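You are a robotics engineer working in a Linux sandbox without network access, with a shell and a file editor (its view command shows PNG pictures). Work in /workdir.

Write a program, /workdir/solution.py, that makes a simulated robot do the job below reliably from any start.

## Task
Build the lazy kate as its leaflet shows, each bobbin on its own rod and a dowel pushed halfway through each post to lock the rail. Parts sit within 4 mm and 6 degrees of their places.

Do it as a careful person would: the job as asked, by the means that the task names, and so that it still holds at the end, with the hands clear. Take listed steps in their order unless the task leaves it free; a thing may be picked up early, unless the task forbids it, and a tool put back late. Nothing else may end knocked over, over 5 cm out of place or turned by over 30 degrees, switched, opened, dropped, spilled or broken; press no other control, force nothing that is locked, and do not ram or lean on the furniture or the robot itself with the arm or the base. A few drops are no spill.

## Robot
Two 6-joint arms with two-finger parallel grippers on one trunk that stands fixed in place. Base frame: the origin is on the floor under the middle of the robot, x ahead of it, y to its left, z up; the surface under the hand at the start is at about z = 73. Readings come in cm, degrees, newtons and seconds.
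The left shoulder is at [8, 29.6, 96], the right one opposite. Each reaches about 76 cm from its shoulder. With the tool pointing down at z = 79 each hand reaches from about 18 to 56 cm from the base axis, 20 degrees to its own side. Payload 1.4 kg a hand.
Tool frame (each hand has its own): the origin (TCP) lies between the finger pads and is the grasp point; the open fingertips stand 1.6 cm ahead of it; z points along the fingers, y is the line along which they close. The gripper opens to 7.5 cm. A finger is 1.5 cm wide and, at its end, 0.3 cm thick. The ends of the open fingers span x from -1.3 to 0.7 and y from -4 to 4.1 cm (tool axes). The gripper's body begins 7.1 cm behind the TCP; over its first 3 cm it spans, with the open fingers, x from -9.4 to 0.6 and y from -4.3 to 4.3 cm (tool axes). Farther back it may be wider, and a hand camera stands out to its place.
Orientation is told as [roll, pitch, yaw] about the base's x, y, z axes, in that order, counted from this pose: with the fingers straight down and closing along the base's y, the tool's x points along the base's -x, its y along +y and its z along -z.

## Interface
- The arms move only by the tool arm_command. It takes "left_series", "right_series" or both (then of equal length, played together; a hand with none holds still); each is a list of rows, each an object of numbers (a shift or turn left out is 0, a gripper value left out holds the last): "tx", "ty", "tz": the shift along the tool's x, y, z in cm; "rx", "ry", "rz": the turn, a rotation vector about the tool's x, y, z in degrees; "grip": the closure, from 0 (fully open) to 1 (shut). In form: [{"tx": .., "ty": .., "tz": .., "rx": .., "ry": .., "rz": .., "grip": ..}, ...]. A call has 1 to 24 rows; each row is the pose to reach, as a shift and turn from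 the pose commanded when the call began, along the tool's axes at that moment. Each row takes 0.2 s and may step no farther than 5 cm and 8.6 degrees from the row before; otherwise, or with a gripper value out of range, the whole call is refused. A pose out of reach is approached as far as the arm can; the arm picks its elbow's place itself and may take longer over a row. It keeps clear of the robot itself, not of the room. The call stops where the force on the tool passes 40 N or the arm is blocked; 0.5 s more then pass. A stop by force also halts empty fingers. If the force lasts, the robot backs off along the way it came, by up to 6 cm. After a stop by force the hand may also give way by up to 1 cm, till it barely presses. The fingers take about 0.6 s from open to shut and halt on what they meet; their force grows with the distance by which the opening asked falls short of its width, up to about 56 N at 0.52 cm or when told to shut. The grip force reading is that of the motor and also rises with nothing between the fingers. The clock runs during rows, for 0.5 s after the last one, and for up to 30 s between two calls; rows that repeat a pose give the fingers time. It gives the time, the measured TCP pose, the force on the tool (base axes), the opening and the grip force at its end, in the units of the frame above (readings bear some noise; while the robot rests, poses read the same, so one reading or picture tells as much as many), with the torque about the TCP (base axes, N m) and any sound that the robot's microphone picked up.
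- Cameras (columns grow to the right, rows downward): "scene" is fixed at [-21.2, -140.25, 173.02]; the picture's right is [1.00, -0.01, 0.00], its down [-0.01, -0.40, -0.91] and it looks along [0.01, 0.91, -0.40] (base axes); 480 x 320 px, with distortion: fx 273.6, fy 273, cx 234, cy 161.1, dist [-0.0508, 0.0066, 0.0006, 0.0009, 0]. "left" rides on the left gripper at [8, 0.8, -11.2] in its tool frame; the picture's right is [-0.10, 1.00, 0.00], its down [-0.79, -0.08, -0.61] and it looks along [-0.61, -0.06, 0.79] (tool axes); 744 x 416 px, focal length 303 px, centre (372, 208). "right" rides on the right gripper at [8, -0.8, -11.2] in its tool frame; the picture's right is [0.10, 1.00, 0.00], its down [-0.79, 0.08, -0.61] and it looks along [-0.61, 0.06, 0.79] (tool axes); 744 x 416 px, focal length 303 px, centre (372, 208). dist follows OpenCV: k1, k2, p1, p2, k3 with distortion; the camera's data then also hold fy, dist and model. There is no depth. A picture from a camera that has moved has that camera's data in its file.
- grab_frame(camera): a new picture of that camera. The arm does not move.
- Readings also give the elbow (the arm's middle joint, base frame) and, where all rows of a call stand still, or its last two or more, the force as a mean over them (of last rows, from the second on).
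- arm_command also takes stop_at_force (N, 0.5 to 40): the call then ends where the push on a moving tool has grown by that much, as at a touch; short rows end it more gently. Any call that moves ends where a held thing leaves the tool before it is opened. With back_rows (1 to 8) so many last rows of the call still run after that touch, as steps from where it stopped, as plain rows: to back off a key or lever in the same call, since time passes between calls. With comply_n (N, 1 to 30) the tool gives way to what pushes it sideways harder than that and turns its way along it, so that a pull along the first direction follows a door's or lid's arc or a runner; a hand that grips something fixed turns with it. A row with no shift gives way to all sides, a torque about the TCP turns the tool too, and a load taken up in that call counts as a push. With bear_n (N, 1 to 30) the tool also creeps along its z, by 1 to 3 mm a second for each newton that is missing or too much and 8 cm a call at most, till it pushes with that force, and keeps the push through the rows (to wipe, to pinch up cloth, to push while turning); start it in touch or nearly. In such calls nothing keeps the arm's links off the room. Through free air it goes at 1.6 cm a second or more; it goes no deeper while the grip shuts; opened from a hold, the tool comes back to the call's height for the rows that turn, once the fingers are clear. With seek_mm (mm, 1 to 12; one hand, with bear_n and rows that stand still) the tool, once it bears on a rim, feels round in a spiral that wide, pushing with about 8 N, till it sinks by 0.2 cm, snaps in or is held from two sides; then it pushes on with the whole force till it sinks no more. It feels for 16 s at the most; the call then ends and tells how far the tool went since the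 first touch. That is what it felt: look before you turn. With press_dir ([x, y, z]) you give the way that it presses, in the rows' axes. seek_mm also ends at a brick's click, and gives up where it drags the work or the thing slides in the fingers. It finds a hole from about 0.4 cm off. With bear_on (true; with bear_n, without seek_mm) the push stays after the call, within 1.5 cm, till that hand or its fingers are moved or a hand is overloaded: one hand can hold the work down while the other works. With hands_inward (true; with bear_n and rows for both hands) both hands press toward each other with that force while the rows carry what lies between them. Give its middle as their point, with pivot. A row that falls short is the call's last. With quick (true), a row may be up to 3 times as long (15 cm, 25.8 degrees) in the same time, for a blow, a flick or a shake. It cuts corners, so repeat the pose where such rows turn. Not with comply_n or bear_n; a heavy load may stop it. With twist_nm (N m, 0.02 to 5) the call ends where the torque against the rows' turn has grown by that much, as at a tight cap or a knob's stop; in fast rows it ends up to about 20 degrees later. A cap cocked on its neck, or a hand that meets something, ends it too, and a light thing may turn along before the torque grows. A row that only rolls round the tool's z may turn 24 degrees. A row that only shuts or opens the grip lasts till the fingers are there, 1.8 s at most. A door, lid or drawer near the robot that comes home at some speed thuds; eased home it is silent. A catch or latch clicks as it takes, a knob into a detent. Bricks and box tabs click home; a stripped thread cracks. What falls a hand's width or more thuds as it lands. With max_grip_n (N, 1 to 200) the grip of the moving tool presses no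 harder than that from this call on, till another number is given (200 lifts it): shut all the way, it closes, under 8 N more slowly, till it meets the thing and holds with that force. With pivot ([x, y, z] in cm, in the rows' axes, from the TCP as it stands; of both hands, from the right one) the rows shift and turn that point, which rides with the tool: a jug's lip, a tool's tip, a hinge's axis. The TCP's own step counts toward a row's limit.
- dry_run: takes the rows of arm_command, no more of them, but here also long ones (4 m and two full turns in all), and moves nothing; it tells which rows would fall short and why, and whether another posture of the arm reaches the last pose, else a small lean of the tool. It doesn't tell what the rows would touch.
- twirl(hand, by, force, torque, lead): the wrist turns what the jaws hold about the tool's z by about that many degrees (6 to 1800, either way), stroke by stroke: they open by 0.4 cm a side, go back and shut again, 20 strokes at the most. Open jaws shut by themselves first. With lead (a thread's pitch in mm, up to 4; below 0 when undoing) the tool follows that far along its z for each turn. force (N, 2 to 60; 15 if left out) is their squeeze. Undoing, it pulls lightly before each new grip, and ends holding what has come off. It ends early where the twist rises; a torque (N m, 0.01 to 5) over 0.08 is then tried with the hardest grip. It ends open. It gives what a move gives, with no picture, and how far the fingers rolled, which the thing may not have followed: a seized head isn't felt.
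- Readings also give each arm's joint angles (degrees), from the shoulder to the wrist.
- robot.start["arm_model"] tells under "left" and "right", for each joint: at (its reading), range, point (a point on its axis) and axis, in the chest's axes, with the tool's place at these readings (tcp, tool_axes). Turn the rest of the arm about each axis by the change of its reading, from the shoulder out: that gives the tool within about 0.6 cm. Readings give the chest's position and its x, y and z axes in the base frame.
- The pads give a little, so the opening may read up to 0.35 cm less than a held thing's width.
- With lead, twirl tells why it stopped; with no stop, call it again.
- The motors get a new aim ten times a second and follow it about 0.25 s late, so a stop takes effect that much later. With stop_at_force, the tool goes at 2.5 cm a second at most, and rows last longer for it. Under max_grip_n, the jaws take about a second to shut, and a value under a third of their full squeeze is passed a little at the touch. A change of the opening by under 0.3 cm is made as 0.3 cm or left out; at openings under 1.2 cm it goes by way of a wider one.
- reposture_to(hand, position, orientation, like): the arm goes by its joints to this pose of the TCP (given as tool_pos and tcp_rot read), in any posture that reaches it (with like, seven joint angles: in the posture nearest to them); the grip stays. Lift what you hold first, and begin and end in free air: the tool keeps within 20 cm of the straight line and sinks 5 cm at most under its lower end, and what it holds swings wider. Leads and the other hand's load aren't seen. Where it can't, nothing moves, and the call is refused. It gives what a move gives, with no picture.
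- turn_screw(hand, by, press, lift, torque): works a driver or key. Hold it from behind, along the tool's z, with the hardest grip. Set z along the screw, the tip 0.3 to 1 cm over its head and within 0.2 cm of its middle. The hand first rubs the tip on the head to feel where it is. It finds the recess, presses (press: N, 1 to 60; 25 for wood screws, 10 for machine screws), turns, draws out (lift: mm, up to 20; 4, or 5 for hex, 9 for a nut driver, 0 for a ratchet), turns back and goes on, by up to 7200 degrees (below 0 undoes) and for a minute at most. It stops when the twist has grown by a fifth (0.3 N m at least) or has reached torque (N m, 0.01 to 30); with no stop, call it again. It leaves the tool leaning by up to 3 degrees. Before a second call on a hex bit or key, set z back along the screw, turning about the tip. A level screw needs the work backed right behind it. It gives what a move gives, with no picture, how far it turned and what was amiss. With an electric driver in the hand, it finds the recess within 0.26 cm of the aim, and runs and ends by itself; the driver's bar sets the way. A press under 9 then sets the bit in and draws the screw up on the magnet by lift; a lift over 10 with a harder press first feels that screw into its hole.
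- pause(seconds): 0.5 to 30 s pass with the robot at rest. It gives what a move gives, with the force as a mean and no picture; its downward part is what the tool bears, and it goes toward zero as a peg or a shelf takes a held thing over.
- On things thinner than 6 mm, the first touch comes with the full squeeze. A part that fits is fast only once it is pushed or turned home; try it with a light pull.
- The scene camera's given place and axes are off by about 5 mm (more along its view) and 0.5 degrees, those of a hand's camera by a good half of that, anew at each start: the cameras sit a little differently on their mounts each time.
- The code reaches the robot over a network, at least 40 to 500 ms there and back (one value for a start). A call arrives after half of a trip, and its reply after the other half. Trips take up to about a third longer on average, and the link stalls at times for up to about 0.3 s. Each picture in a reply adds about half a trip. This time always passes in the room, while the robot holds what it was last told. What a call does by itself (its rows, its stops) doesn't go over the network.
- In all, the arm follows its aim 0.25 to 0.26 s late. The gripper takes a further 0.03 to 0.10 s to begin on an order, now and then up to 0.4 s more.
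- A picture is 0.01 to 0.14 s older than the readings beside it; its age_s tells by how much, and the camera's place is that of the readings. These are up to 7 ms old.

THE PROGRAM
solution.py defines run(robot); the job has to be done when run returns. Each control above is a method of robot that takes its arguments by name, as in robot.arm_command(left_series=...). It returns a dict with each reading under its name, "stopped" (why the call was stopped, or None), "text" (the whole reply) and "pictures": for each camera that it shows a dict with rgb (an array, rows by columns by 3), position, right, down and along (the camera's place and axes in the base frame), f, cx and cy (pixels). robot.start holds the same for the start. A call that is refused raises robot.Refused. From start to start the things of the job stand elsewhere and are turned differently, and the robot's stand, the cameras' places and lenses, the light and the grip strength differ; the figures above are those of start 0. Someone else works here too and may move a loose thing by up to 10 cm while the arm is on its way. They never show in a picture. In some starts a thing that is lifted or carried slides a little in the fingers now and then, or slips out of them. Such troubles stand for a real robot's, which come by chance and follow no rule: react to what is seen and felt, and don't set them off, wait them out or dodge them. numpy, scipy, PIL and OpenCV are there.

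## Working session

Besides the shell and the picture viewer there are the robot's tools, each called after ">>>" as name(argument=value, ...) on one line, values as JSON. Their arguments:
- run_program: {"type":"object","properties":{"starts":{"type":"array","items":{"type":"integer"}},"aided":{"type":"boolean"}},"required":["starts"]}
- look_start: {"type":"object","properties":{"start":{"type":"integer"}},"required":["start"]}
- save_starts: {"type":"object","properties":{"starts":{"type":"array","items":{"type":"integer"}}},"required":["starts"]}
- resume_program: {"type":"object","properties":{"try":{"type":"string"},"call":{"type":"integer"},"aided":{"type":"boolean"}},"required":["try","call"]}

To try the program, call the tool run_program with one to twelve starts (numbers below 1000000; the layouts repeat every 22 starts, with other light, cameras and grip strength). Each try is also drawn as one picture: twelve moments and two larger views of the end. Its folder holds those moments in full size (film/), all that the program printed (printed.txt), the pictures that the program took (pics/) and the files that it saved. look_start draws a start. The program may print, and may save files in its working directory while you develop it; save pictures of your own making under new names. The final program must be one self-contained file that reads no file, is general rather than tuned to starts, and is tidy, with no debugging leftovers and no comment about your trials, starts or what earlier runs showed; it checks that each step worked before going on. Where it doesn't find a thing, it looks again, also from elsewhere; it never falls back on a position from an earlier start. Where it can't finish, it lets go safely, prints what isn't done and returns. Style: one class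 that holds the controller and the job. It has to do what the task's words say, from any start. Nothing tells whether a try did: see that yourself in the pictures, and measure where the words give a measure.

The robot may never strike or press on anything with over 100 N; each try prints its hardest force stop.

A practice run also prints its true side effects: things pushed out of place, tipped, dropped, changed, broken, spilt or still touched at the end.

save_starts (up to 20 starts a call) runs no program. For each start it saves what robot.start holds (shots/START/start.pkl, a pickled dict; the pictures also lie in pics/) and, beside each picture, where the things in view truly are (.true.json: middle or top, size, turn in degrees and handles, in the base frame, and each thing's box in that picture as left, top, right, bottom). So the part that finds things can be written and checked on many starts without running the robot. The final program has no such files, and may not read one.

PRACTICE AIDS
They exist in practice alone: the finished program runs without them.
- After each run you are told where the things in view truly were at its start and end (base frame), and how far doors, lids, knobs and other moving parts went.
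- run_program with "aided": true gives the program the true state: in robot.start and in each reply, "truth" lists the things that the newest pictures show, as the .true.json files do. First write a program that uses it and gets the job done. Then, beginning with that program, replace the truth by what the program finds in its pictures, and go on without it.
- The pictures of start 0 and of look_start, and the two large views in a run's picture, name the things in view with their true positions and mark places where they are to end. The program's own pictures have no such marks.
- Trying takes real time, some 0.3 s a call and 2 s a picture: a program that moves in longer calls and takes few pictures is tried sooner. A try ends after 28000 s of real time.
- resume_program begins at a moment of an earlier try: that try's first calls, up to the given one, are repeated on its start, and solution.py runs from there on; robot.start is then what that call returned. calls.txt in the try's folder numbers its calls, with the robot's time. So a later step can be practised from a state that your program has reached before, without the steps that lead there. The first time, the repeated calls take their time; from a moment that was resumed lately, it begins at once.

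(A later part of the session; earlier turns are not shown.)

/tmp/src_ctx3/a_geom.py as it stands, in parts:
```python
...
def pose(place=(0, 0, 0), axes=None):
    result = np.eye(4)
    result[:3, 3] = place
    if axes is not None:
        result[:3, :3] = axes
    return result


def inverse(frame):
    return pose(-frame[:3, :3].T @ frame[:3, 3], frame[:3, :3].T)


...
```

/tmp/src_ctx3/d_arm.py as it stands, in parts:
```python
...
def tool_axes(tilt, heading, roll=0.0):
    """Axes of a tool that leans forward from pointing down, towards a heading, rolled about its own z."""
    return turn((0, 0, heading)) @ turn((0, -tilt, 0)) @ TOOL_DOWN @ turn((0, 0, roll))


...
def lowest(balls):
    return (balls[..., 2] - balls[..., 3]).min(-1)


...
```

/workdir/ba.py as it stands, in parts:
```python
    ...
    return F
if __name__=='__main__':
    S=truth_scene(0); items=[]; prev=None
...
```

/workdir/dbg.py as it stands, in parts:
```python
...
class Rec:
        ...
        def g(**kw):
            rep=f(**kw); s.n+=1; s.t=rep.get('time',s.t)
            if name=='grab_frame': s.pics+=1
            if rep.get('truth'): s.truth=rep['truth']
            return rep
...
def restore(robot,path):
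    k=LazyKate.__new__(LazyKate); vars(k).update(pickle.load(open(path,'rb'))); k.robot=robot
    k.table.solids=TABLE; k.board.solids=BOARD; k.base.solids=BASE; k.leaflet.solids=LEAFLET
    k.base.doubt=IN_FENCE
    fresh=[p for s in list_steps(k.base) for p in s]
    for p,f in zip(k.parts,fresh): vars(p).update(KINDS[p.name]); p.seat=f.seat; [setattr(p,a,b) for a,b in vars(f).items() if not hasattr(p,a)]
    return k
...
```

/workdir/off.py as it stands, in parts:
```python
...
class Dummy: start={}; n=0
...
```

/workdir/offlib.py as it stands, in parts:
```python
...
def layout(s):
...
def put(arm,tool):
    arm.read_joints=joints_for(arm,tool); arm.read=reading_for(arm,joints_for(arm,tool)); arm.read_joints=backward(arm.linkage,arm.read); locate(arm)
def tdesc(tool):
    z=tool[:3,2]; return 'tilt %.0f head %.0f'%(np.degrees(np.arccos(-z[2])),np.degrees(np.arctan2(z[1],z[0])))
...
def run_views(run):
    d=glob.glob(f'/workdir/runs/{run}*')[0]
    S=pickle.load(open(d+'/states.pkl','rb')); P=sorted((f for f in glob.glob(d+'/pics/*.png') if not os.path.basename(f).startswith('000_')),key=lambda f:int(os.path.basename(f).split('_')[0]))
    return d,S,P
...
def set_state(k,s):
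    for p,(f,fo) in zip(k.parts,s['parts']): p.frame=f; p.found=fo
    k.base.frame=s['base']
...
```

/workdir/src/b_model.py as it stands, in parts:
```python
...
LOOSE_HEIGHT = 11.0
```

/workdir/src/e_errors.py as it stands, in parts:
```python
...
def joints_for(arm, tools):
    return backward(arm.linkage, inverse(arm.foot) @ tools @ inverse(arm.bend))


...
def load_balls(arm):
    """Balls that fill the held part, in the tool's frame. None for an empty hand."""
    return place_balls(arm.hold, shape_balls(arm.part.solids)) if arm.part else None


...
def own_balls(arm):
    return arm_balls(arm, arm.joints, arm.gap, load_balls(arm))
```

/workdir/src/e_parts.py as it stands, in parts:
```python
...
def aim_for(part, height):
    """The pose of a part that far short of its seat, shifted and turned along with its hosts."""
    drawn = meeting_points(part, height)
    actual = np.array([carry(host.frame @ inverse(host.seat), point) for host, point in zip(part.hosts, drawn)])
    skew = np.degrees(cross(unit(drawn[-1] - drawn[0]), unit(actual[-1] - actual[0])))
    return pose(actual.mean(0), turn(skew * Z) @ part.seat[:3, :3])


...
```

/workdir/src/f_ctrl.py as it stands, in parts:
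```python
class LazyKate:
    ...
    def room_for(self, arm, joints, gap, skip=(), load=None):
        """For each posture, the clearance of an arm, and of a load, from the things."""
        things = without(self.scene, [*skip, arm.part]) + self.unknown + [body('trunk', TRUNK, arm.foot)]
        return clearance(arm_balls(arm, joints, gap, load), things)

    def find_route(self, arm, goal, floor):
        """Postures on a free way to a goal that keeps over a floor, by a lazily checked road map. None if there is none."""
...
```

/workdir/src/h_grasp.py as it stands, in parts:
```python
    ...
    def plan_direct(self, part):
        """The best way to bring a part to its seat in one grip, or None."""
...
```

```bash
cd /workdir && cat src/i_job.py; cat dbg.py mk.py res.py offlib.py ed.py lg
```

```text
    # ------------------------------------------------------------ joining

    def watch(self, arm, part, tools, seen_along):
        """Puts the other hand's camera where it sees the joint across a line of sight while this arm goes through some poses."""
        witness, joints, way = self.other(arm), joints_for(arm, np.array(tools)), part.seat[:3, 2]
        rises = (0.1, 1, 3) if part.hosts[0] is self.base or part.name == 'dowel' else (0.3, 2, -2, -4, -6)
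        points = [mouth + way * rise for mouth in meeting_points(part, part.depth) for rise in rises]

        def crossing(rays):
            return 5 * np.linalg.norm(cross(unit(cross(rays, way)), unit(cross(seen_along, way))), axis=1)

        tool = self.vantage(witness, points, (22, 26, 31, 36), crossing, [part] + without(part.hosts, [self.base]),
                            arm_balls(arm, joints, arm.gap + 1).reshape(-1, 4),
                            arm_balls(arm, joints, arm.gap + 1, load_balls(arm)).reshape(-1, 4))
        if tool is not None:
            self.travel(witness, tool)

    def sight_hosts(self, part, views):
        for host in part.hosts:
            self.sight(host, views, None if host is self.base else wobble(host.middle, 0.05, (2.5, 2.5, 0.5)))

    def observe(self, arm, jolt=1.0, earlier=()):
        """Updates the held part and its hosts by both cameras. Earlier views, if the hosts have not moved since, help."""
        views = [self.look(arm), self.look(self.other(arm))]
        self.track_held(arm, views, jolt)
        self.sight_hosts(arm.part, views + list(earlier))
        self.note('OFF', vars(misfit(arm.part)), self.truth(arm.part), '| host', self.truth(arm.part.hosts[0]), 'doubt %.3f' % mouth_doubt(arm.part))
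        return views

    def study(self, arm, part, tools):
        """Views the hosts from more sides while it is unsure where their mouths are. Gives the views that were added."""
        earlier = []
        for _ in range(3):
            views = self.observe(arm, 0.3 if earlier else 1.0, earlier)
            if mouth_doubt(part) < 0.045:
                break
            hide_balls(views[1], own_balls(arm))
            earlier.append(views[1])
            self.watch(arm, part, tools, part.seat[:3, 3] - views[1].frame[:3, 3])
        return earlier

    def enter(self, arm, part, aim, tools):
        """Lines the held part up with its hosts and starts it in."""
        way = -part.seat[:3, 2]
        for attempt in range(6):
            self.approach(arm, aim(part.depth + 1.8), way, stop_at_force=15)
            earlier = self.study(arm, part, tools)
            for _ in range(5):
                self.approach(arm, aim(part.depth + 0.55), way, stop_at_force=15)
                self.observe(arm, 0.2, earlier)
                error = cross(aim(part.depth + 0.55)[:3, 3] - arm.tool[:3, 3], way)
                self.note('ERR', error)
                if np.linalg.norm(error) < 0.12:
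                    break
            stir = 0.2 if part.name == 'dowel' or attempt > 2 else 0.0
            self.approach(arm, aim(part.depth), way, 1.0, stir, stop_at_force=12)
            self.observe(arm)
            if not is_entered(part) and part.hosts[0] is self.base:
                self.bear(arm, way, 12, seek_mm=4)
                self.observe(arm)
            if is_entered(part):
                return
        self.slide(arm, aim(part.depth + 2))
        raise RuntimeError(f'the {part.name} does not go in')

    def push_home(self, arm, part, aim, drop):
        """Slides the held part on to where it is let go."""
        way = -part.seat[:3, 2]
        for attempt in range(5):
            if attempt % 2 and not drop:
                self.bear(arm, way, 6 + 7 * attempt)
            else:
                self.slide(arm, aim(drop or -0.15), 0.6 if part.depth > 5 else 0.3, 0.2 * (attempt > 1), stop_at_force=12)
            self.observe(arm)
            short = misfit(part).height - drop
            if short < (1.0 if drop else 0.17) or host_lean(part) > 4.5:
                return

    def sight_seated(self, part, views):
        """Looks for a part on its way in: where it was let go, and on its seat."""
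        last, way = part.frame, np.r_[part.seat[:3, 2], 0, 0, 0]
        for frame in (last, aim_for(part, 0)):
            part.frame = part.rest = frame
            part.spread = wobble(part.seat[:3, :3] @ part.middle, 0.1, 1.5)
            if self.sight(part, views, spread_of(0.25, 2) + 0.8 * np.outer(way, way)):
                part.found = True
                return True
        part.frame, part.found = last, False
        return False

    def confirm(self, part):
        """Finds out where a part that was let go has come to rest, from more sides if need be. Tells whether it is home."""
        views, way, shun = [self.look(arm) for arm in self.arms], part.seat[:3, 2], []
        while not self.sight_seated(part, views) or way @ part.doubt[:3, :3] @ way > 0.15 ** 2:
            shun += [unit(part.seat[:3, 3] - view.frame[:3, 3]) for view in views]
            view = self.view_of(extremes(part), (22, 27, 33), shun, [part]) if len(shun) < 6 else None
            if view is None:
                break
            views = views * part.found + [view]
        self.sight_hosts(part, views)
        self.note('CONFIRM', part.name, part.found, vars(misfit(part)), self.truth(part), 'axial %.2f' % np.sqrt(way @ part.doubt[:3, :3] @ way))
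        return part.found and is_home(part)

    def join(self, part, plan):
        """Puts the held part on its seat, or as near as this grip allows, and lets go. Tells whether it is home."""
        arm = plan.arm

        def aim(height):
            return aim_for(part, height) @ plan.twin @ inverse(arm.hold)

        top = misfit(part).height if is_entered(part) else part.depth + 2.5
        tools = [aim(height) for height in np.linspace(top, plan.drop, 4)]
        self.make_way(arm, tools, arm.gap + 1)
        if not is_entered(part):
            self.travel(arm, tools[0])
        tools.append(tools[-1] @ pose((0, 0, -5)))
        self.watch(arm, part, tools, meeting_points(part, part.depth).mean(0) - (tools[0] @ arm.camera)[:3, 3])
        if not is_entered(part):
            self.enter(arm, part, aim, tools)
        self.push_home(arm, part, aim, plan.drop)
        self.let_go(arm)
        part.loose = False
        if plan.drop and part.seat[2, 2] > 0.5:
            part.frame = aim_for(part, 0) @ plan.twin
        return self.confirm(part)

    def nudge(self, part):
        """Pushes a dowel on with a finger, which unlike a grip cannot jam it in its hole. Tells whether it is home."""
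        height = misfit(part).height
        way, seat = -np.sign(height) * part.seat[:3, 2], aim_for(part, 0)
        behind = np.where((seat @ part.twins)[:, :3, 2] @ way < 0, 0, -np.inf)
        scores = np.array([self.rate_grips(arm, part, part.pushes, seat, [-way * (abs(height) + 2.5)], 0.0)
                           for arm in self.arms]) + part.pushes.merits[:, None] + behind
        if not np.isfinite(scores.max()):
            raise RuntimeError(f'no finger can get at the {part.name}')
        side, kind, twin = np.unravel_index(np.argmax(scores), scores.shape)
        arm, goal = self.arms[side], seat @ part.twins[twin] @ part.pushes.poses[kind]
        start = shifted(goal, -way * abs(height) - 0.08 * abs(height) * Z)
        tools = [shifted(start, -2.5 * way), start, goal]
        self.note('PUSH', arm.side, round(scores.max(), 1), 'toolz', goal[:3, 2], 'height', round(height, 2))
        self.make_way(arm, tools, 0.0)
        self.set_gap(arm, 0.0)
        self.travel(arm, tools[0])
        self.watch(arm, part, tools, (tools[0] @ arm.camera)[:3, 3] - seat[:3, 3])
        reach = abs(height) - 0.1
        for _ in range(3):
            self.look(arm)
            self.approach(arm, start, unit(goal[:3, 3] - start[:3, 3]), reach, stop_at_force=12)
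            part.frame = shifted(part.frame, way * abs(misfit(part).height))
            self.slide(arm, shifted(arm.tool, -2 * way))
            home = self.confirm(part)
            left = misfit(part).height * np.sign(height)
            if not part.found or not 0.17 < left < 0.8 or np.linalg.norm(arm.tool[:3, 3] - start[:3, 3]) > 3:
                break
            reach += left - 0.05
        return home

    # ------------------------------------------------------------ the job

    def install(self, part):
        trouble = RuntimeError(f'the {part.name} does not sit right')
        for _ in range(10):
            try:
                self.search()
                free = all(arm.part is not part for arm in self.arms)
                if free and is_home(part):
                    done = True
                elif free and part.pushes and is_entered(part):
                    done = self.nudge(part)
                else:
                    done = self.join(part, self.fetch(part))
                if done:
                    settle(part)
                    return
            except RuntimeError as error:
                trouble = error
                self.note('TROUBLE', error)
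        raise trouble

    def leave(self):
        """Sets down what is still held and takes both hands away."""
        for arm in self.arms:
            try:
                if arm.part and is_entered(arm.part):
                    self.let_go(arm)
                elif arm.part:
                    self.set_down(arm.part, self.plan_detour(arm.part, aimless=True))
            except RuntimeError as error:
                print(f'Could not set the part down: {error}.')
        for arm in sorted(self.arms, key=lambda arm: -arm.tool[2, 3]):
            try:
                self.park(arm)
            except RuntimeError as error:
                print(f'Could not park: {error}.')

    def build(self):
        try:
            if self.unknown:
                self.find_kit()
            for part in self.parts:
                if not part.seated:
                    self.note('STEP', part.name, self.save(part))
                    self.install(part)
            print('The lazy kate is built.')
        except RuntimeError as error:
            print(f'Stopped because {error}. Not fitted:', ', '.join(part.name for part in self.parts if not part.seated))
        self.leave()


import pickle, time, traceback, os, zlib
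np.set_printoptions(precision=2, suppress=True, linewidth=250, legacy='1.25')
class Rec:
    def __init__(s, robot): s.r=robot; s.start=robot.start; s.Refused=robot.Refused; s.n=0; s.truth=robot.start.get('truth'); s.pics=0; s.states=[]; s.t=0
    def __getattr__(s, name):
        f=getattr(s.r,name)
        def g(**kw):
            rep=f(**kw); s.n+=1; s.t=rep.get('time',s.t)
            if name=='grab_frame': s.pics+=1
            if rep.get('truth'): s.truth=rep['truth']
            return rep
        return g
OUT=open('notes.txt','w')
def _fmt(a):
    if isinstance(a,dict): return ' '.join(f'{k}={v:.2f}' for k,v in a.items())
    return a
def _note(self,*a): print(f'[{self.robot.n}]',*map(_fmt,a),file=OUT,flush=True)
def _trace(self,arm,rows,options,r):
    s=arm.side
    extra=[l for l in r['text'].split('\n') if l.strip() and not any(l.startswith(k) for k in ('time','left_','right_','chest','truth','  ','left joints','right joints'))]
    self.note(f"t={r['time']} {s} n={len(rows)} {({a:b for a,b in options.items() if a!='press_dir'} or '')} tool={arm.tool[:3,3]} F={r[s+'_wrist_force']} gap={arm.gap}",*(['STOP',r['stopped']] if r['stopped'] else []), ' | '.join(extra)[:400])
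def _truth(self,part):
    T=self.robot.truth
    if not T: return ''
    T=T['things'] if isinstance(T,dict) else T
    c=inverse(self.left.foot)[:3,3]; K=np.array([41.5 if c[0]<44 else 46.5,round((c[1]-3)/5)*5+3,73.9])
    key={'base':'kate base','rod':'steel','post':'post','rail':'top rail','peg':'tension peg'}.get(part.name,part.name.split()[0]+(' plying' if 'bobbin' in part.name else ''))
    m=carry(part.frame,part.middle); L=[(np.array(t['centre'])-K,t['tilt']) for t in T if key in t['name'] and not (part.name=='rail' and 0)]
    if not L: return 'est %s'%m
    p,tl=min(L,key=lambda e:np.linalg.norm(e[0]-m)); return f'est {m} true {p} tilt {tl}'
def _save(self,part):
    r=self.robot; self.robot=None; name=f'ck_{r.n}.pkl'
    pickle.dump(dict(vars(self)),open(name,'wb')); self.robot=r; return f'{name} t={r.t} cpu={time.process_time():.0f}'
_look=LazyKate.look
def _look2(self,arm):
    v=_look(self,arm); r=self.robot
    if hasattr(r,'states'): r.states.append(dict(n=r.n,pic=r.pics,side=arm.side,frame=v.frame,hidden=zlib.compress(np.packbits(v.hidden).tobytes()),parts=[(p.frame,p.found) for p in self.parts],base=self.base.frame,tool=arm.tool,gap=arm.gap))
    return v
LazyKate.note=_note; LazyKate.trace=_trace; LazyKate.truth=_truth; LazyKate.save=_save; LazyKate.look=_look2
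def restore(robot,path):
    k=LazyKate.__new__(LazyKate); vars(k).update(pickle.load(open(path,'rb'))); k.robot=robot
    k.table.solids=TABLE; k.board.solids=BOARD; k.base.solids=BASE; k.leaflet.solids=LEAFLET
    k.base.doubt=IN_FENCE
    fresh=[p for s in list_steps(k.base) for p in s]
    for p,f in zip(k.parts,fresh): vars(p).update(KINDS[p.name]); p.seat=f.seat; [setattr(p,a,b) for a,b in vars(f).items() if not hasattr(p,a)]
    return k
def main(robot): LazyKate(robot).build()
def run(robot):
    rec=Rec(robot); t0=time.time(); c0=time.process_time()
    try: main(rec)
    except Exception: traceback.print_exc(file=OUT); print(traceback.format_exc()[-900:])
    pickle.dump(rec.states,open('states.pkl','wb'))
    print('calls',rec.n,'real',round(time.time()-t0),'cpu',round(time.process_time()-c0))
import glob,sys
src=''.join(open(f).read() for f in sorted(glob.glob('/workdir/src/[a-y]_*.py')))
out=src+'\n'+open('/workdir/dbg.py').read()+'\n'+''.join(open(f).read() for f in sys.argv[1:])
compile(out,'s','exec')
open('/workdir/solution.py','w').write(out)
# res.py RUN CALL : builds solution.py that resumes from that checkpoint
import sys,glob,subprocess
d=glob.glob(f'/workdir/runs/{sys.argv[1]}*')[0]
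open('/tmp/xr.py','w').write(f'''
def main(robot):
    k=restore(robot,'{d}/ck_{sys.argv[2]}.pkl'); robot.n={sys.argv[2]}
    for p in k.parts:
        if p.seated: settle(p)
    {sys.argv[3] if len(sys.argv)>3 else 'k.build()'}
''')
subprocess.run(['python','/workdir/mk.py','/tmp/xr.py'])
exec(open('/workdir/off.py').read())
import json
def layout(s):
    st=pickle.load(open(f'/workdir/shots/{s}/start.pkl','rb'))
    r=Dummy(); r.start=st
    k=LazyKate(r)
    T=json.load(open(f'/workdir/shots/{s}/pics/000_scene.true.json'))['things']
    for c in ('left','right'): T+=json.load(open(f'/workdir/shots/{s}/pics/000_{c}.true.json'))['things']
    g=[t for t in T if 'dowel' in t['name']]; K=np.array((g[0]['centre'][0]+12.5,max(t['centre'][1] for t in g)+24,73.9))
    for a in k.arms: a.foot=pose(-K); locate(a)
    k.unknown=[]; k.K=K
    for p in k.parts:
        if not p.loose: continue
        key={'rail':'top rail','peg':'tension peg'}.get(p.name,p.name.split()[0]+' plying')
        t=next((t for t in T if key in t['name']),None)
        if t is None: print('no truth',p.name); p.found=True; continue
        c=np.array(t['centre'])-K
        if p.name=='rail': R=turn((0,0,t['yaw']+90))
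        elif t['tilt']: R=turn((0,0,t['yaw']+90))@turn((0,90,0))
        else: R=np.eye(3)
        p.frame=p.rest=pose(c,R)@pose(-p.middle); p.found=True; p.spread=LYING
    return k
def put(arm,tool):
    arm.read_joints=joints_for(arm,tool); arm.read=reading_for(arm,joints_for(arm,tool)); arm.read_joints=backward(arm.linkage,arm.read); locate(arm)
def tdesc(tool):
    z=tool[:3,2]; return 'tilt %.0f head %.0f'%(np.degrees(np.arccos(-z[2])),np.degrees(np.arctan2(z[1],z[0])))
import zlib
def run_views(run):
    d=glob.glob(f'/workdir/runs/{run}*')[0]
    S=pickle.load(open(d+'/states.pkl','rb')); P=sorted((f for f in glob.glob(d+'/pics/*.png') if not os.path.basename(f).startswith('000_')),key=lambda f:int(os.path.basename(f).split('_')[0]))
    return d,S,P
def get_view(S,P,n):
    s=next(s for s in S if s['n']==n); f=P[s['pic']-1]
    j=json.load(open(f[:-4]+'.json')); j['rgb']=cv2.imread(f)[:,:,::-1]; v=make_view(j); v.name=f'{n}.png'; v.file=f
    v.frame=s['frame']; v.hidden=np.unpackbits(np.frombuffer(zlib.decompress(s['hidden']),np.uint8))[:v.hidden.size].reshape(v.hidden.shape)>0
    return v,s
def set_state(k,s):
    for p,(f,fo) in zip(k.parts,s['parts']): p.frame=f; p.found=fo
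    k.base.frame=s['base']
def load_ck(d):
    return restore(Dummy(),sorted(glob.glob(d+'/ck_*.pkl'),key=lambda f:int(f.split('_')[-1][:-4]))[-1])
_d=open('/workdir/dev.py').read(); exec(_d[_d.index('def draw('):])
import re
def sub(f,a,b,n=1):
    f='/workdir/src/'+f+'.py'; s=open(f).read(); assert s.count(a)>=1,(f,a); open(f,'w').write(s.replace(a,b,n))
def redef(f,name,new):
    """replace a whole function or method"""
    f='/workdir/src/'+f+'.py'; s=open(f).read()
    m=re.search(r'^( *)def '+name+r'\(.*?\n(?=\n*(?:\1[^ \n]|[^ \n]|\Z))',s,re.S|re.M); assert m,name
    open(f,'w').write(s[:m.start()]+new.strip('\n')+'\n'+s[m.end():] if new else s[:m.start()]+s[m.end():].lstrip('\n'))
#!/bin/bash
grep -E "STEP|PUSH|PLAN|CONFIRM|TROUBLE|SLID|GRIP F|ERR|OFF|miss|Traceback|Error|STOP${2:+|$2}" /workdir/runs/$1*/notes.txt | cut -c1-${W:-210}
```

```bash
cd /workdir && ls runs | tail -12 && W=230 ./lg 022_start0 | sed -n '/STEP dowel/,/STEP peg/p' | head -120
```

```text
013_start0
014_start0
015_start0
016_start0
017_start0
018_start0
019_start0
020_start0
021_start0
022_start0
022_start10
022_start2
[406] STEP dowel ck_406.pkl t=654.4 cpu=58
[406] PLAN dowel right 7.9 grip [0.82 0.   3.98] toolz [ 0.42  0.   -0.91] drop 2.1 stop None
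[412] miss [ 0.17 -0.09  0.04]
[415] PLAN dowel right 3.6 grip [0.9  0.02 3.89] toolz [ 0.41  0.   -0.91] drop 2.1 stop None
[419] OFF height=5.73 aside=0.24 angle=0.85 est [ -4.5  -12.66  15.44] true [ -4.5 -12.7  15.5] tilt 17 | host est [  1.24 -12.82   8.7 ] true [  1.3 -12.9   8.8] tilt 0 doubt 0.031
[422] OFF height=4.45 aside=0.05 angle=0.23 est [ -3.22 -12.77  15.29] true [ -3.2 -12.8  15.3] tilt 17 | host est [  1.22 -12.73   8.7 ] true [  1.3 -12.9   8.8] tilt 0 doubt 0.035
[422] ERR [-0.    0.02 -0.04]
[426] OFF height=2.97 aside=0.10 angle=0.52 est [ -1.8  -12.79  15.2 ] true [ -1.8 -12.8  15.3] tilt 16 | host est [  1.19 -12.8    8.69] true [  1.2 -12.9   8.8] tilt 0 doubt 0.032
[429] OFF height=2.38 aside=0.16 angle=0.16 est [ -1.01 -12.85  15.29] true [ -1.  -12.9  15.3] tilt 17 | host est [  1.31 -12.71   8.71] true [  1.4 -12.9   8.8] tilt 1 doubt 0.035
[433] CONFIRM dowel True height=2.60 aside=0.14 angle=1.68 est [ -1.38 -12.9   15.17] true [ -1.1 -12.9  15.1] tilt 23 axial 0.09
[433] PUSH right 5.0 toolz [ 0.17  0.25 -0.95] height 2.6
[442] CONFIRM dowel True height=1.87 aside=0.23 angle=4.60 est [ -0.6  -12.97  15.09] true [ -0.6 -13.   15.1] tilt 23 axial 0.01
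[442] PUSH right 5.0 toolz [ 0.17  0.25 -0.95] height 1.87
[449] CONFIRM dowel True height=1.17 aside=0.20 angle=5.54 est [  0.09 -12.98  15.15] true [  0.1 -13.   15.2] tilt 23 axial 0.01
[449] PUSH right 5.0 toolz [ 0.17  0.25 -0.95] height 1.17
[455] CONFIRM dowel True height=0.91 aside=0.18 angle=6.43 est [  0.37 -12.99  15.18] true [  0.4 -13.   15.2] tilt 23 axial 0.01
[455] PUSH right 5.0 toolz [ 0.17  0.25 -0.95] height 0.91
[461] CONFIRM dowel True height=0.25 aside=0.15 angle=4.38 est [  1.03 -12.94  15.19] true [  1.  -12.9  15.2] tilt 23 axial 0.02
[466] CONFIRM dowel True height=0.11 aside=0.12 angle=5.06 est [  1.19 -12.94  15.19] true [  1.2 -12.9  15.2] tilt 23 axial 0.01
[466] STEP dowel ck_466.pkl t=746.1 cpu=63
[466] PLAN dowel left 7.6 grip [0.79 0.21 3.98] toolz [ 0.42 -0.23 -0.88] drop 2.1 stop None
[473] miss [ 0.15  0.03 -0.04]
[476] PLAN dowel left 3.5 grip [0.82 0.19 3.82] toolz [ 0.41 -0.23 -0.88] drop 2.1 stop None
[481] OFF height=5.83 aside=0.23 angle=0.64 est [-4.59 12.76 15.08] true [-4.6 12.8 15.1] tilt 12 | host est [ 1.25 12.72  8.7 ] true [ 1.3 12.7  8.8] tilt 0 doubt 0.022
[484] OFF height=4.25 aside=0.13 angle=0.51 est [-3.02 12.6  15.37] true [-3.  12.6 15.4] tilt 12 | host est [ 1.25 12.72  8.7 ] true [ 1.3 12.7  8.8] tilt 0 doubt 0.022
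[484] ERR [-0.   -0.07 -0.1 ]
[487] OFF height=4.50 aside=0.05 angle=0.06 est [-3.26 12.75 15.33] true [-3.3 12.8 15.3] tilt 12 | host est [ 1.25 12.72  8.7 ] true [ 1.3 12.7  8.8] tilt 0 doubt 0.022
[487] ERR [ 0.   -0.02  0.04]
[491] OFF height=3.01 aside=0.06 angle=0.38 est [-1.8  12.63 15.3 ] true [-1.8 12.7 15.3] tilt 12 | host est [ 1.22 12.71  8.71] true [ 1.2 12.7  8.8] tilt 0 doubt 0.023
[494] OFF height=2.03 aside=0.02 angle=0.89 est [-0.78 12.69 15.3 ] true [-0.8 12.7 15.3] tilt 12 | host est [ 1.24 12.71  8.69] true [ 1.3 12.7  8.8] tilt 0 doubt 0.024
[498] CONFIRM dowel True height=2.04 aside=0.23 angle=2.99 est [-0.81 12.67 15.08] true [-0.8 12.7 15.1] tilt 13 axial 0.02
[498] PUSH left 5.0 toolz [ 0.17  0.   -0.98] height 2.04
[509] CONFIRM dowel True height=0.82 aside=0.10 angle=5.47 est [ 0.44 12.78 15.21] true [-0.1 12.8 15.2] tilt 5 axial 0.06
[509] PUSH left 5.0 toolz [ 0.17  0.   -0.98] height 0.82
[516] CONFIRM dowel True height=0.34 aside=0.08 angle=3.73 est [ 0.92 12.75 15.23] true [ 0.9 12.7 15.2] tilt 0 axial 0.02
[521] CONFIRM dowel True height=-0.01 aside=0.07 angle=3.69 est [ 1.26 12.73 15.23] true [ 1.3 12.7 15.2] tilt 0 axial 0.02
[521] STEP peg ck_521.pkl t=843.6 cpu=68
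```

```bash
cd /workdir; cat t12.py; cat t7.py; cat t10.py; cat show.py
```

```text
exec(open('/workdir/offlib.py').read())
for s in map(int,sys.argv[1:]):
    k=layout(s); out=[]
    for p in k.parts:
        if p.name=='dowel':
            pl=k.plan_direct(p); seat=aim_for(p,pl.drop)@pl.twin
            msg=f' {pl.arm.side[0]} {pl.score:.1f} {pl.grip[:3,3]} d{pl.drop} [{tdesc(p.frame@pl.grip)} > {tdesc(seat@pl.grip)}]'
            for height in (2.1,-0.5):
                way,seat=-np.sign(height)*p.seat[:3,2],aim_for(p,0)
                behind = np.where((seat @ p.twins)[:, :3, 2] @ way < 0, 0, -np.inf)
                scores = np.array([k.rate_grips(arm, p, p.pushes, seat, [-way * (abs(height) + 2.5)], 0.0) for arm in k.arms]) + p.pushes.merits[:, None] + behind
                side, kind, twin = np.unravel_index(np.argmax(scores), scores.shape)
                goal=seat@p.twins[twin]@p.pushes.poses[kind]
                msg+=f' | push {side} {scores.max():.1f} k{kind} {tdesc(goal)} at {goal[:3,3]}'
            print(s,k.K[:2],msg)
        p.frame=aim_for(p,0)
exec(open('/workdir/offlib.py').read())
for s in map(int,sys.argv[1:]):
    k=layout(s); out=[]
    for p in k.parts:
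        t0=time.process_time(); msg=''
        for it in range(4):
            pl=k.plan_direct(p)
            if pl is None:
                try: pl=k.plan_detour(p)
                except RuntimeError as e: msg+=' FAIL '+str(e); break
                msg+=f' DETOUR({pl.arm.side[0]} {pl.score:.1f} to {carry(pl.stop,p.middle)} z{pl.stop[:3,2]})'; p.frame=pl.stop; continue
            seat=aim_for(p,pl.drop)@pl.twin
            msg+=f' {pl.arm.side[0]} {pl.score:.1f} d{pl.drop} [{tdesc(p.frame@pl.grip)} > {tdesc(seat@pl.grip)}]'
            if pl.drop and p.name=='dowel': p.frame=seat; continue
            break
        p.frame=aim_for(p,0); out.append(f'  {p.name}:{msg} ({time.process_time()-t0:.1f}s)')
    print('==',s,k.K); print('\n'.join(out))
exec(open('/workdir/offlib.py').read())
d,S,P=run_views(sys.argv[1]); k=load_ck(d)
LazyKate.note=lambda s,*a:print(*a) if a[0]!='detect' else print('  ',a[1],' '.join(f'{sh:.2f}/{c}@{p}' for sh,c,p in sorted(a[2],key=lambda e:-e[0])[:3]))
for n in list(map(int,sys.argv[3:])) or [s['n'] for s in S][:30]:
    v,s=get_view(S,P,n); set_state(k,s); v.arm=k.left if s['side']=='left' else k.right
    print(n); t0=time.process_time()
    for p in k.parts:
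        if p.loose and sys.argv[2] in p.name+'*':
            f,fo=p.frame,p.found; p.found=False; k.detect(p,v); p.frame,p.found=f,fo
    print('   t %.1f'%(time.process_time()-t0))
# show.py RUN partindex(,more) halfsize scale zoffset n n n ...
exec(open('/workdir/offlib.py').read())
d,S,P=run_views(sys.argv[1]); k=load_ck(d); ims=[]
idx=list(map(int,sys.argv[2].split(','))); h=float(sys.argv[3]); sc=float(sys.argv[4]); dz=float(sys.argv[5])
for n in map(int,sys.argv[6:]):
    v,s=get_view(S,P,n); nxt=next((t for t in S if t['n']>n+ (1 if any(u['n']==n+1 for u in S) else 0)),s)
    set_state(k,s.get('after',s))
    ps=[k.parts[i] for i in idx]
    for p in ps: p.found=True
    c=project(v,carry(ps[0].frame,dz*Z))[0]; c=np.clip(c,h,(744-h,416-h))
    ims.append(draw(v,ps,k.scene,(c[0]-h,c[1]-h,c[0]+h,c[1]+h),sc))
sheet(ims,'v/m.png',4 if h*sc<205 else 3 if h*sc<270 else 2)
```

```bash
cd /workdir && cp -r src src_022 && grep -n "" runs/022_start2*/notes.txt | awk -F'[][]' '$2>=278 && $2<=292' | cut -c1-260 | grep -v "anchor\|held\|sight" ; echo; grep -n "" runs/022_start10*/notes.txt | awk -F'[][]' '$2>=700 && $2<=716' | cut -c1-260 | grep -v "anchor\|held\|sight"
```

```text
679:[279] t=425.8 right n=4  tool=[ -7.86 -57.1    4.78] F=[0.7, -0.4, 1.3] gap=7.33 
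686:[281] t=428.1 right n=6 {'stop_at_force': 15} tool=[ -7.72 -56.27   1.85] F=[0.4, -1.5, 1.1] gap=7.33 
687:[281] miss [ 0.06 -0.07 -0.15]
688:[282] t=429.7 right n=1 {'max_grip_n': 40} tool=[ -7.54 -56.3    1.83] F=[-2.3, 3.7, 0.1] gap=5.48 
689:[283] t=431.6 right n=6  tool=[ -7.56 -56.33   4.33] F=[-1.1, -1.2, -2.1] gap=5.48 
692:[284] PLAN yellow bobbin right 4.3 grip [-0.29 -0.01  9.57] toolz [ 0.04  0.27 -0.96] drop 0.1 stop None
693:[284] TROUBLE there is no free way for the left arm
694:[284] PLAN yellow bobbin right 4.3 grip [-0.29 -0.01  9.57] toolz [ 0.04  0.27 -0.96] drop 0.1 stop None
695:[285] t=438.9 left n=24  tool=[-22.34  26.21  49.01] F=[0.3, 0.1, -3.0] gap=4.74 left hand out of reach, approached as far as the arm can: row 16 (row 16: the arm can't take that pose from this posture; short by 0.9 cm and 1.0 degrees)
696:[286] t=440.3 left n=4  tool=[-18.48  27.55  45.97] F=[0.3, -1.5, 1.0] gap=4.74 
697:[286] TROUBLE the left arm did not arrive: None
698:[286] PLAN yellow bobbin right 4.3 grip [-0.29 -0.01  9.57] toolz [ 0.05  0.27 -0.96] drop 0.1 stop None
699:[287] t=446.2 right n=24  tool=[  8.08 -14.53  27.68] F=[3.4, 2.0, 1.2] gap=5.48 
700:[288] t=448.9 right n=10  tool=[ 0.84 -0.03 27.79] F=[-0.5, -0.2, 0.3] gap=5.48 
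701:[289] t=452.8 left n=16  tool=[11.12  8.08 20.85] F=[-8.2, 1.7, -2.0] gap=4.74 
702:[290] t=455.3 right n=9 {'stop_at_force': 15} tool=[ 1.04 -0.22 27.05] F=[0.1, -0.1, 0.7] gap=5.48 
708:[292] OFF height=14.79 aside=0.17 angle=1.25 est [ 0.99 -0.27 22.71] true [ 1.  -0.2 22.7] tilt 1 | host est [ 1.09 -0.07  8.02] true [ 1.  -0.1  8. ] tilt 2 doubt 0.197

1623:[700] t=1164.4 right n=1 {'max_grip_n': 200} tool=[  5.59 -37.04   9.37] F=[-0.9, 0.2, 1.3] gap=3.65 
1626:[702] t=1166.5 right n=5  tool=[  8.03 -36.88   7.2 ] F=[-2.7, 0.4, 1.4] gap=3.65 
1629:[704] t=1169.0 right n=6 {'stop_at_force': 15} tool=[ 10.19 -37.01   5.72] F=[-3.4, 0.0, 1.8] gap=3.65 
1630:[704] miss [0.05 0.03 0.06]
1631:[705] t=1170.1 right n=1 {'max_grip_n': 200} tool=[ 10.28 -37.02   5.72] F=[0.0, -0.8, 1.5] gap=1.68 
1632:[706] t=1172.0 right n=6  tool=[ 10.33 -36.99   8.38] F=[-0.9, -0.2, -1.5] gap=1.68 
1635:[707] PLAN guide right 4.3 grip [ 0.11 -0.02  5.64] toolz [ 0.77  0.   -0.64] drop 0.0 stop None
1636:[708] t=1177.6 left n=12  tool=[-17.12  35.95  28.22] F=[-1.8, 0.9, -2.1] gap=0.0 
1637:[708] TROUBLE there is no free way for the right arm
1638:[708] PLAN guide right 4.3 grip [ 0.11 -0.02  5.64] toolz [ 0.77  0.   -0.64] drop 0.0 stop None
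1639:[708] TROUBLE there is no free way for the right arm
1640:[708] PLAN guide right 4.3 grip [ 0.11 -0.02  5.64] toolz [ 0.77  0.   -0.64] drop 0.0 stop None
1641:[708] TROUBLE there is no free way for the right arm
1642:[708] PLAN guide right 4.3 grip [ 0.11 -0.02  5.64] toolz [ 0.77  0.   -0.64] drop 0.0 stop None
1643:[709] t=1196.2 right n=24  tool=[-3.61 -3.52 10.73] F=[1.3, 1.4, 0.1] gap=1.68 
1644:[710] t=1197.1 right n=1  tool=[-3.62 -3.52 10.72] F=[-0.5, 0.1, 0.5] gap=1.68 
1645:[711] t=1199.9 left n=10  tool=[-5.16 18.34 14.59] F=[-2.2, 0.5, 1.3] gap=0.0 
1646:[712] t=1202.5 right n=9 {'stop_at_force': 15} tool=[-3.49 -3.45  9.93] F=[0.2, -1.2, 1.2] gap=1.68 
1652:[714] OFF height=3.54 aside=0.04 angle=0.68 est [-3.71 -3.5   8.66] true [-3.7 -3.5  8.5] tilt 1 | host est [ 0.03 -0.02  1.2 ] doubt 0.011
1653:[715] t=1206.0 right n=9 {'stop_at_force': 15} tool=[-3.45 -3.52  8.44] F=[-0.9, -0.2, 2.9] gap=1.68 
```

```bash
cd /workdir && cat off.py; python - <<'E'
exec(open('/workdir/offlib.py').read())
k=layout(0); print(k.left.linkage.limits, k.left.linkage.links, k.left.linkage.foot)
E
ls runs/022_start10*/ runs/022_start2*/; head -c 600 runs/022_start2*/calls.txt; sed -n 283,287p runs/022_start2*/calls.txt | cut -c1-400
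```

```text
import glob,sys,pickle,time,os,types
os.chdir('/tmp')
for _f in sorted(glob.glob('/workdir/src/[a-y]_*.py')): pass
exec(compile(''.join(open(f).read() for f in sorted(glob.glob('/workdir/src/[a-y]_*.py'))),'src','exec'))
exec(open('/workdir/dbg.py').read())
os.chdir('/workdir')
class Dummy: start={}; n=0
LazyKate.note=lambda s,*a:print(*a)
[[-173.  148.]
 [ -88.  118.]
 [ -88.   85.]
 [-178.   -2.]
 [ -88.   88.]
 [-118.  118.]] [[  2.     0.     4.09]
 [ -0.    -0.01  26.4 ]
 [ 24.51   0.     6.  ]
 [ -0.01   0.    -7.4 ]
 [ -4.4    0.   -16.63]] [ 5.98 30.   91.9 ]
runs/022_start10/:
calls.txt
ck_121.pkl
ck_149.pkl
ck_176.pkl
ck_206.pkl
ck_236.pkl
ck_264.pkl
ck_300.pkl
ck_385.pkl
ck_426.pkl
ck_459.pkl
ck_496.pkl
ck_571.pkl
ck_6.pkl
ck_650.pkl
ck_697.pkl
ck_93.pkl
film
film.png
notes.txt
pics
printed.txt
solution.py
states.pkl

runs/022_start2/:
calls.txt
ck_106.pkl
ck_136.pkl
ck_163.pkl
ck_194.pkl
ck_228.pkl
ck_274.pkl
ck_438.pkl
ck_44.pkl
ck_468.pkl
ck_498.pkl
ck_531.pkl
ck_576.pkl
ck_6.pkl
ck_75.pkl
film
film.png
notes.txt
pics
printed.txt
solution.py
states.pkl
1 2.4 s arm_command
2 4.9 s arm_command
3 6.3 s arm_command
4 6.4 s grab_frame
5 8.7 s arm_command
6 8.8 s grab_frame
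7 11.4 s arm_command
8 11.5 s grab_frame
9 14.7 s arm_command
10 14.9 s grab_frame
11 19.9 s arm_command
12 20.0 s grab_frame
13 23.3 s arm_command
14 23.4 s grab_frame
15 25.9 s arm_command
16 26.1 s grab_frame
17 27.5 s arm_command
18 30.9 s arm_command
19 31.1 s grab_frame
20 32.9 s arm_command
21 33.1 s grab_frame
22 35.3 s arm_command
23 36.3 s arm_command
24 38.2 s arm_command
25 38.3 s grab_frame
26 42.2 s arm_command
27 46.5 s arm_command
28 50.0 s arm_command
29 52.5 s283 431.6 s arm_command
284 431.7 s grab_frame
285 438.9 s arm_command
286 440.3 s arm_command
287 446.2 s arm_command
```

```bash
cd /workdir && cat > t13.py <<'E'
exec(open('/workdir/offlib.py').read())
def state_at(run,ck,n):
    d,S,P=run_views(run); k=restore(Dummy(),f'{d}/ck_{ck}.pkl')
    for arm in k.arms:
        s=[s for s in S if s['n']<=n and s['side']==arm.side][-1]; put(arm,s['tool']); arm.gap=s['gap']
    set_state(k,[s for s in S if s['n']<=n][-1]); return k
if __name__=='__main__':
    k=state_at('022_start2',274,284); a=k.left
    print(a.tool[:3,3],tdesc(a.tool),a.joints,k.room_for(a,a.joints[None],a.gap),lowest(own_balls(a)))
    home=a.foot @ pose((28, 34, 102), tool_axes(15, -10)); g=joints_for(a,home); print(g,k.room_for(a,g[None],a.gap))
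    for i in range(4):
        t0=time.process_time(); r=k.find_route(a,g,LOOSE_HEIGHT); print(None if r is None else np.round(r), time.process_time()-t0)
    k=state_at('022_start10',697,707); a=k.right; p=k.parts[15]; a.part=p; a.hold=inverse(a.tool)@p.frame; a.width=1.8
    put(k.left,k.left.foot @ pose((28, 34, 102), tool_axes(15, -10)))
    pl=k.plan_direct(p); goal=aim_for(p,p.depth+2.5)@pl.twin@inverse(a.hold); g=joints_for(a,goal)
    print(a.joints,g,tdesc(goal),k.room_for(a,np.array([a.joints,g]),a.gap,load=load_balls(a)))
    for i in range(4):
        t0=time.process_time(); r=k.find_route(a,g,LOOSE_HEIGHT if i<2 else -np.inf); print(None if r is None else np.round(r), time.process_time()-t0)
E
python t13.py
```

```text
[ 0.75  8.29 14.03] tilt 16 head -70 [-33.86  32.33  -4.55 -39.97  -9.39 -39.84] [1.87] 12.321766179744563
[ 10.55 -13.82  16.43 -16.73  -5.15 -19.84] [6.]
None 0.5797802900000001
None 0.5197476489999999
None 0.51525982
None 0.5929931600000002
[ -13.43   33.56   22.82 -104.98    9.76    8.68] [ 42.73  21.74  32.64 -94.78 -31.43 -32.12] tilt 50 head 0 [1.14 1.35]
None 1.9464240200000003
None 1.8365320990000003
None 1.9042209089999993
None 1.9082889099999996
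```

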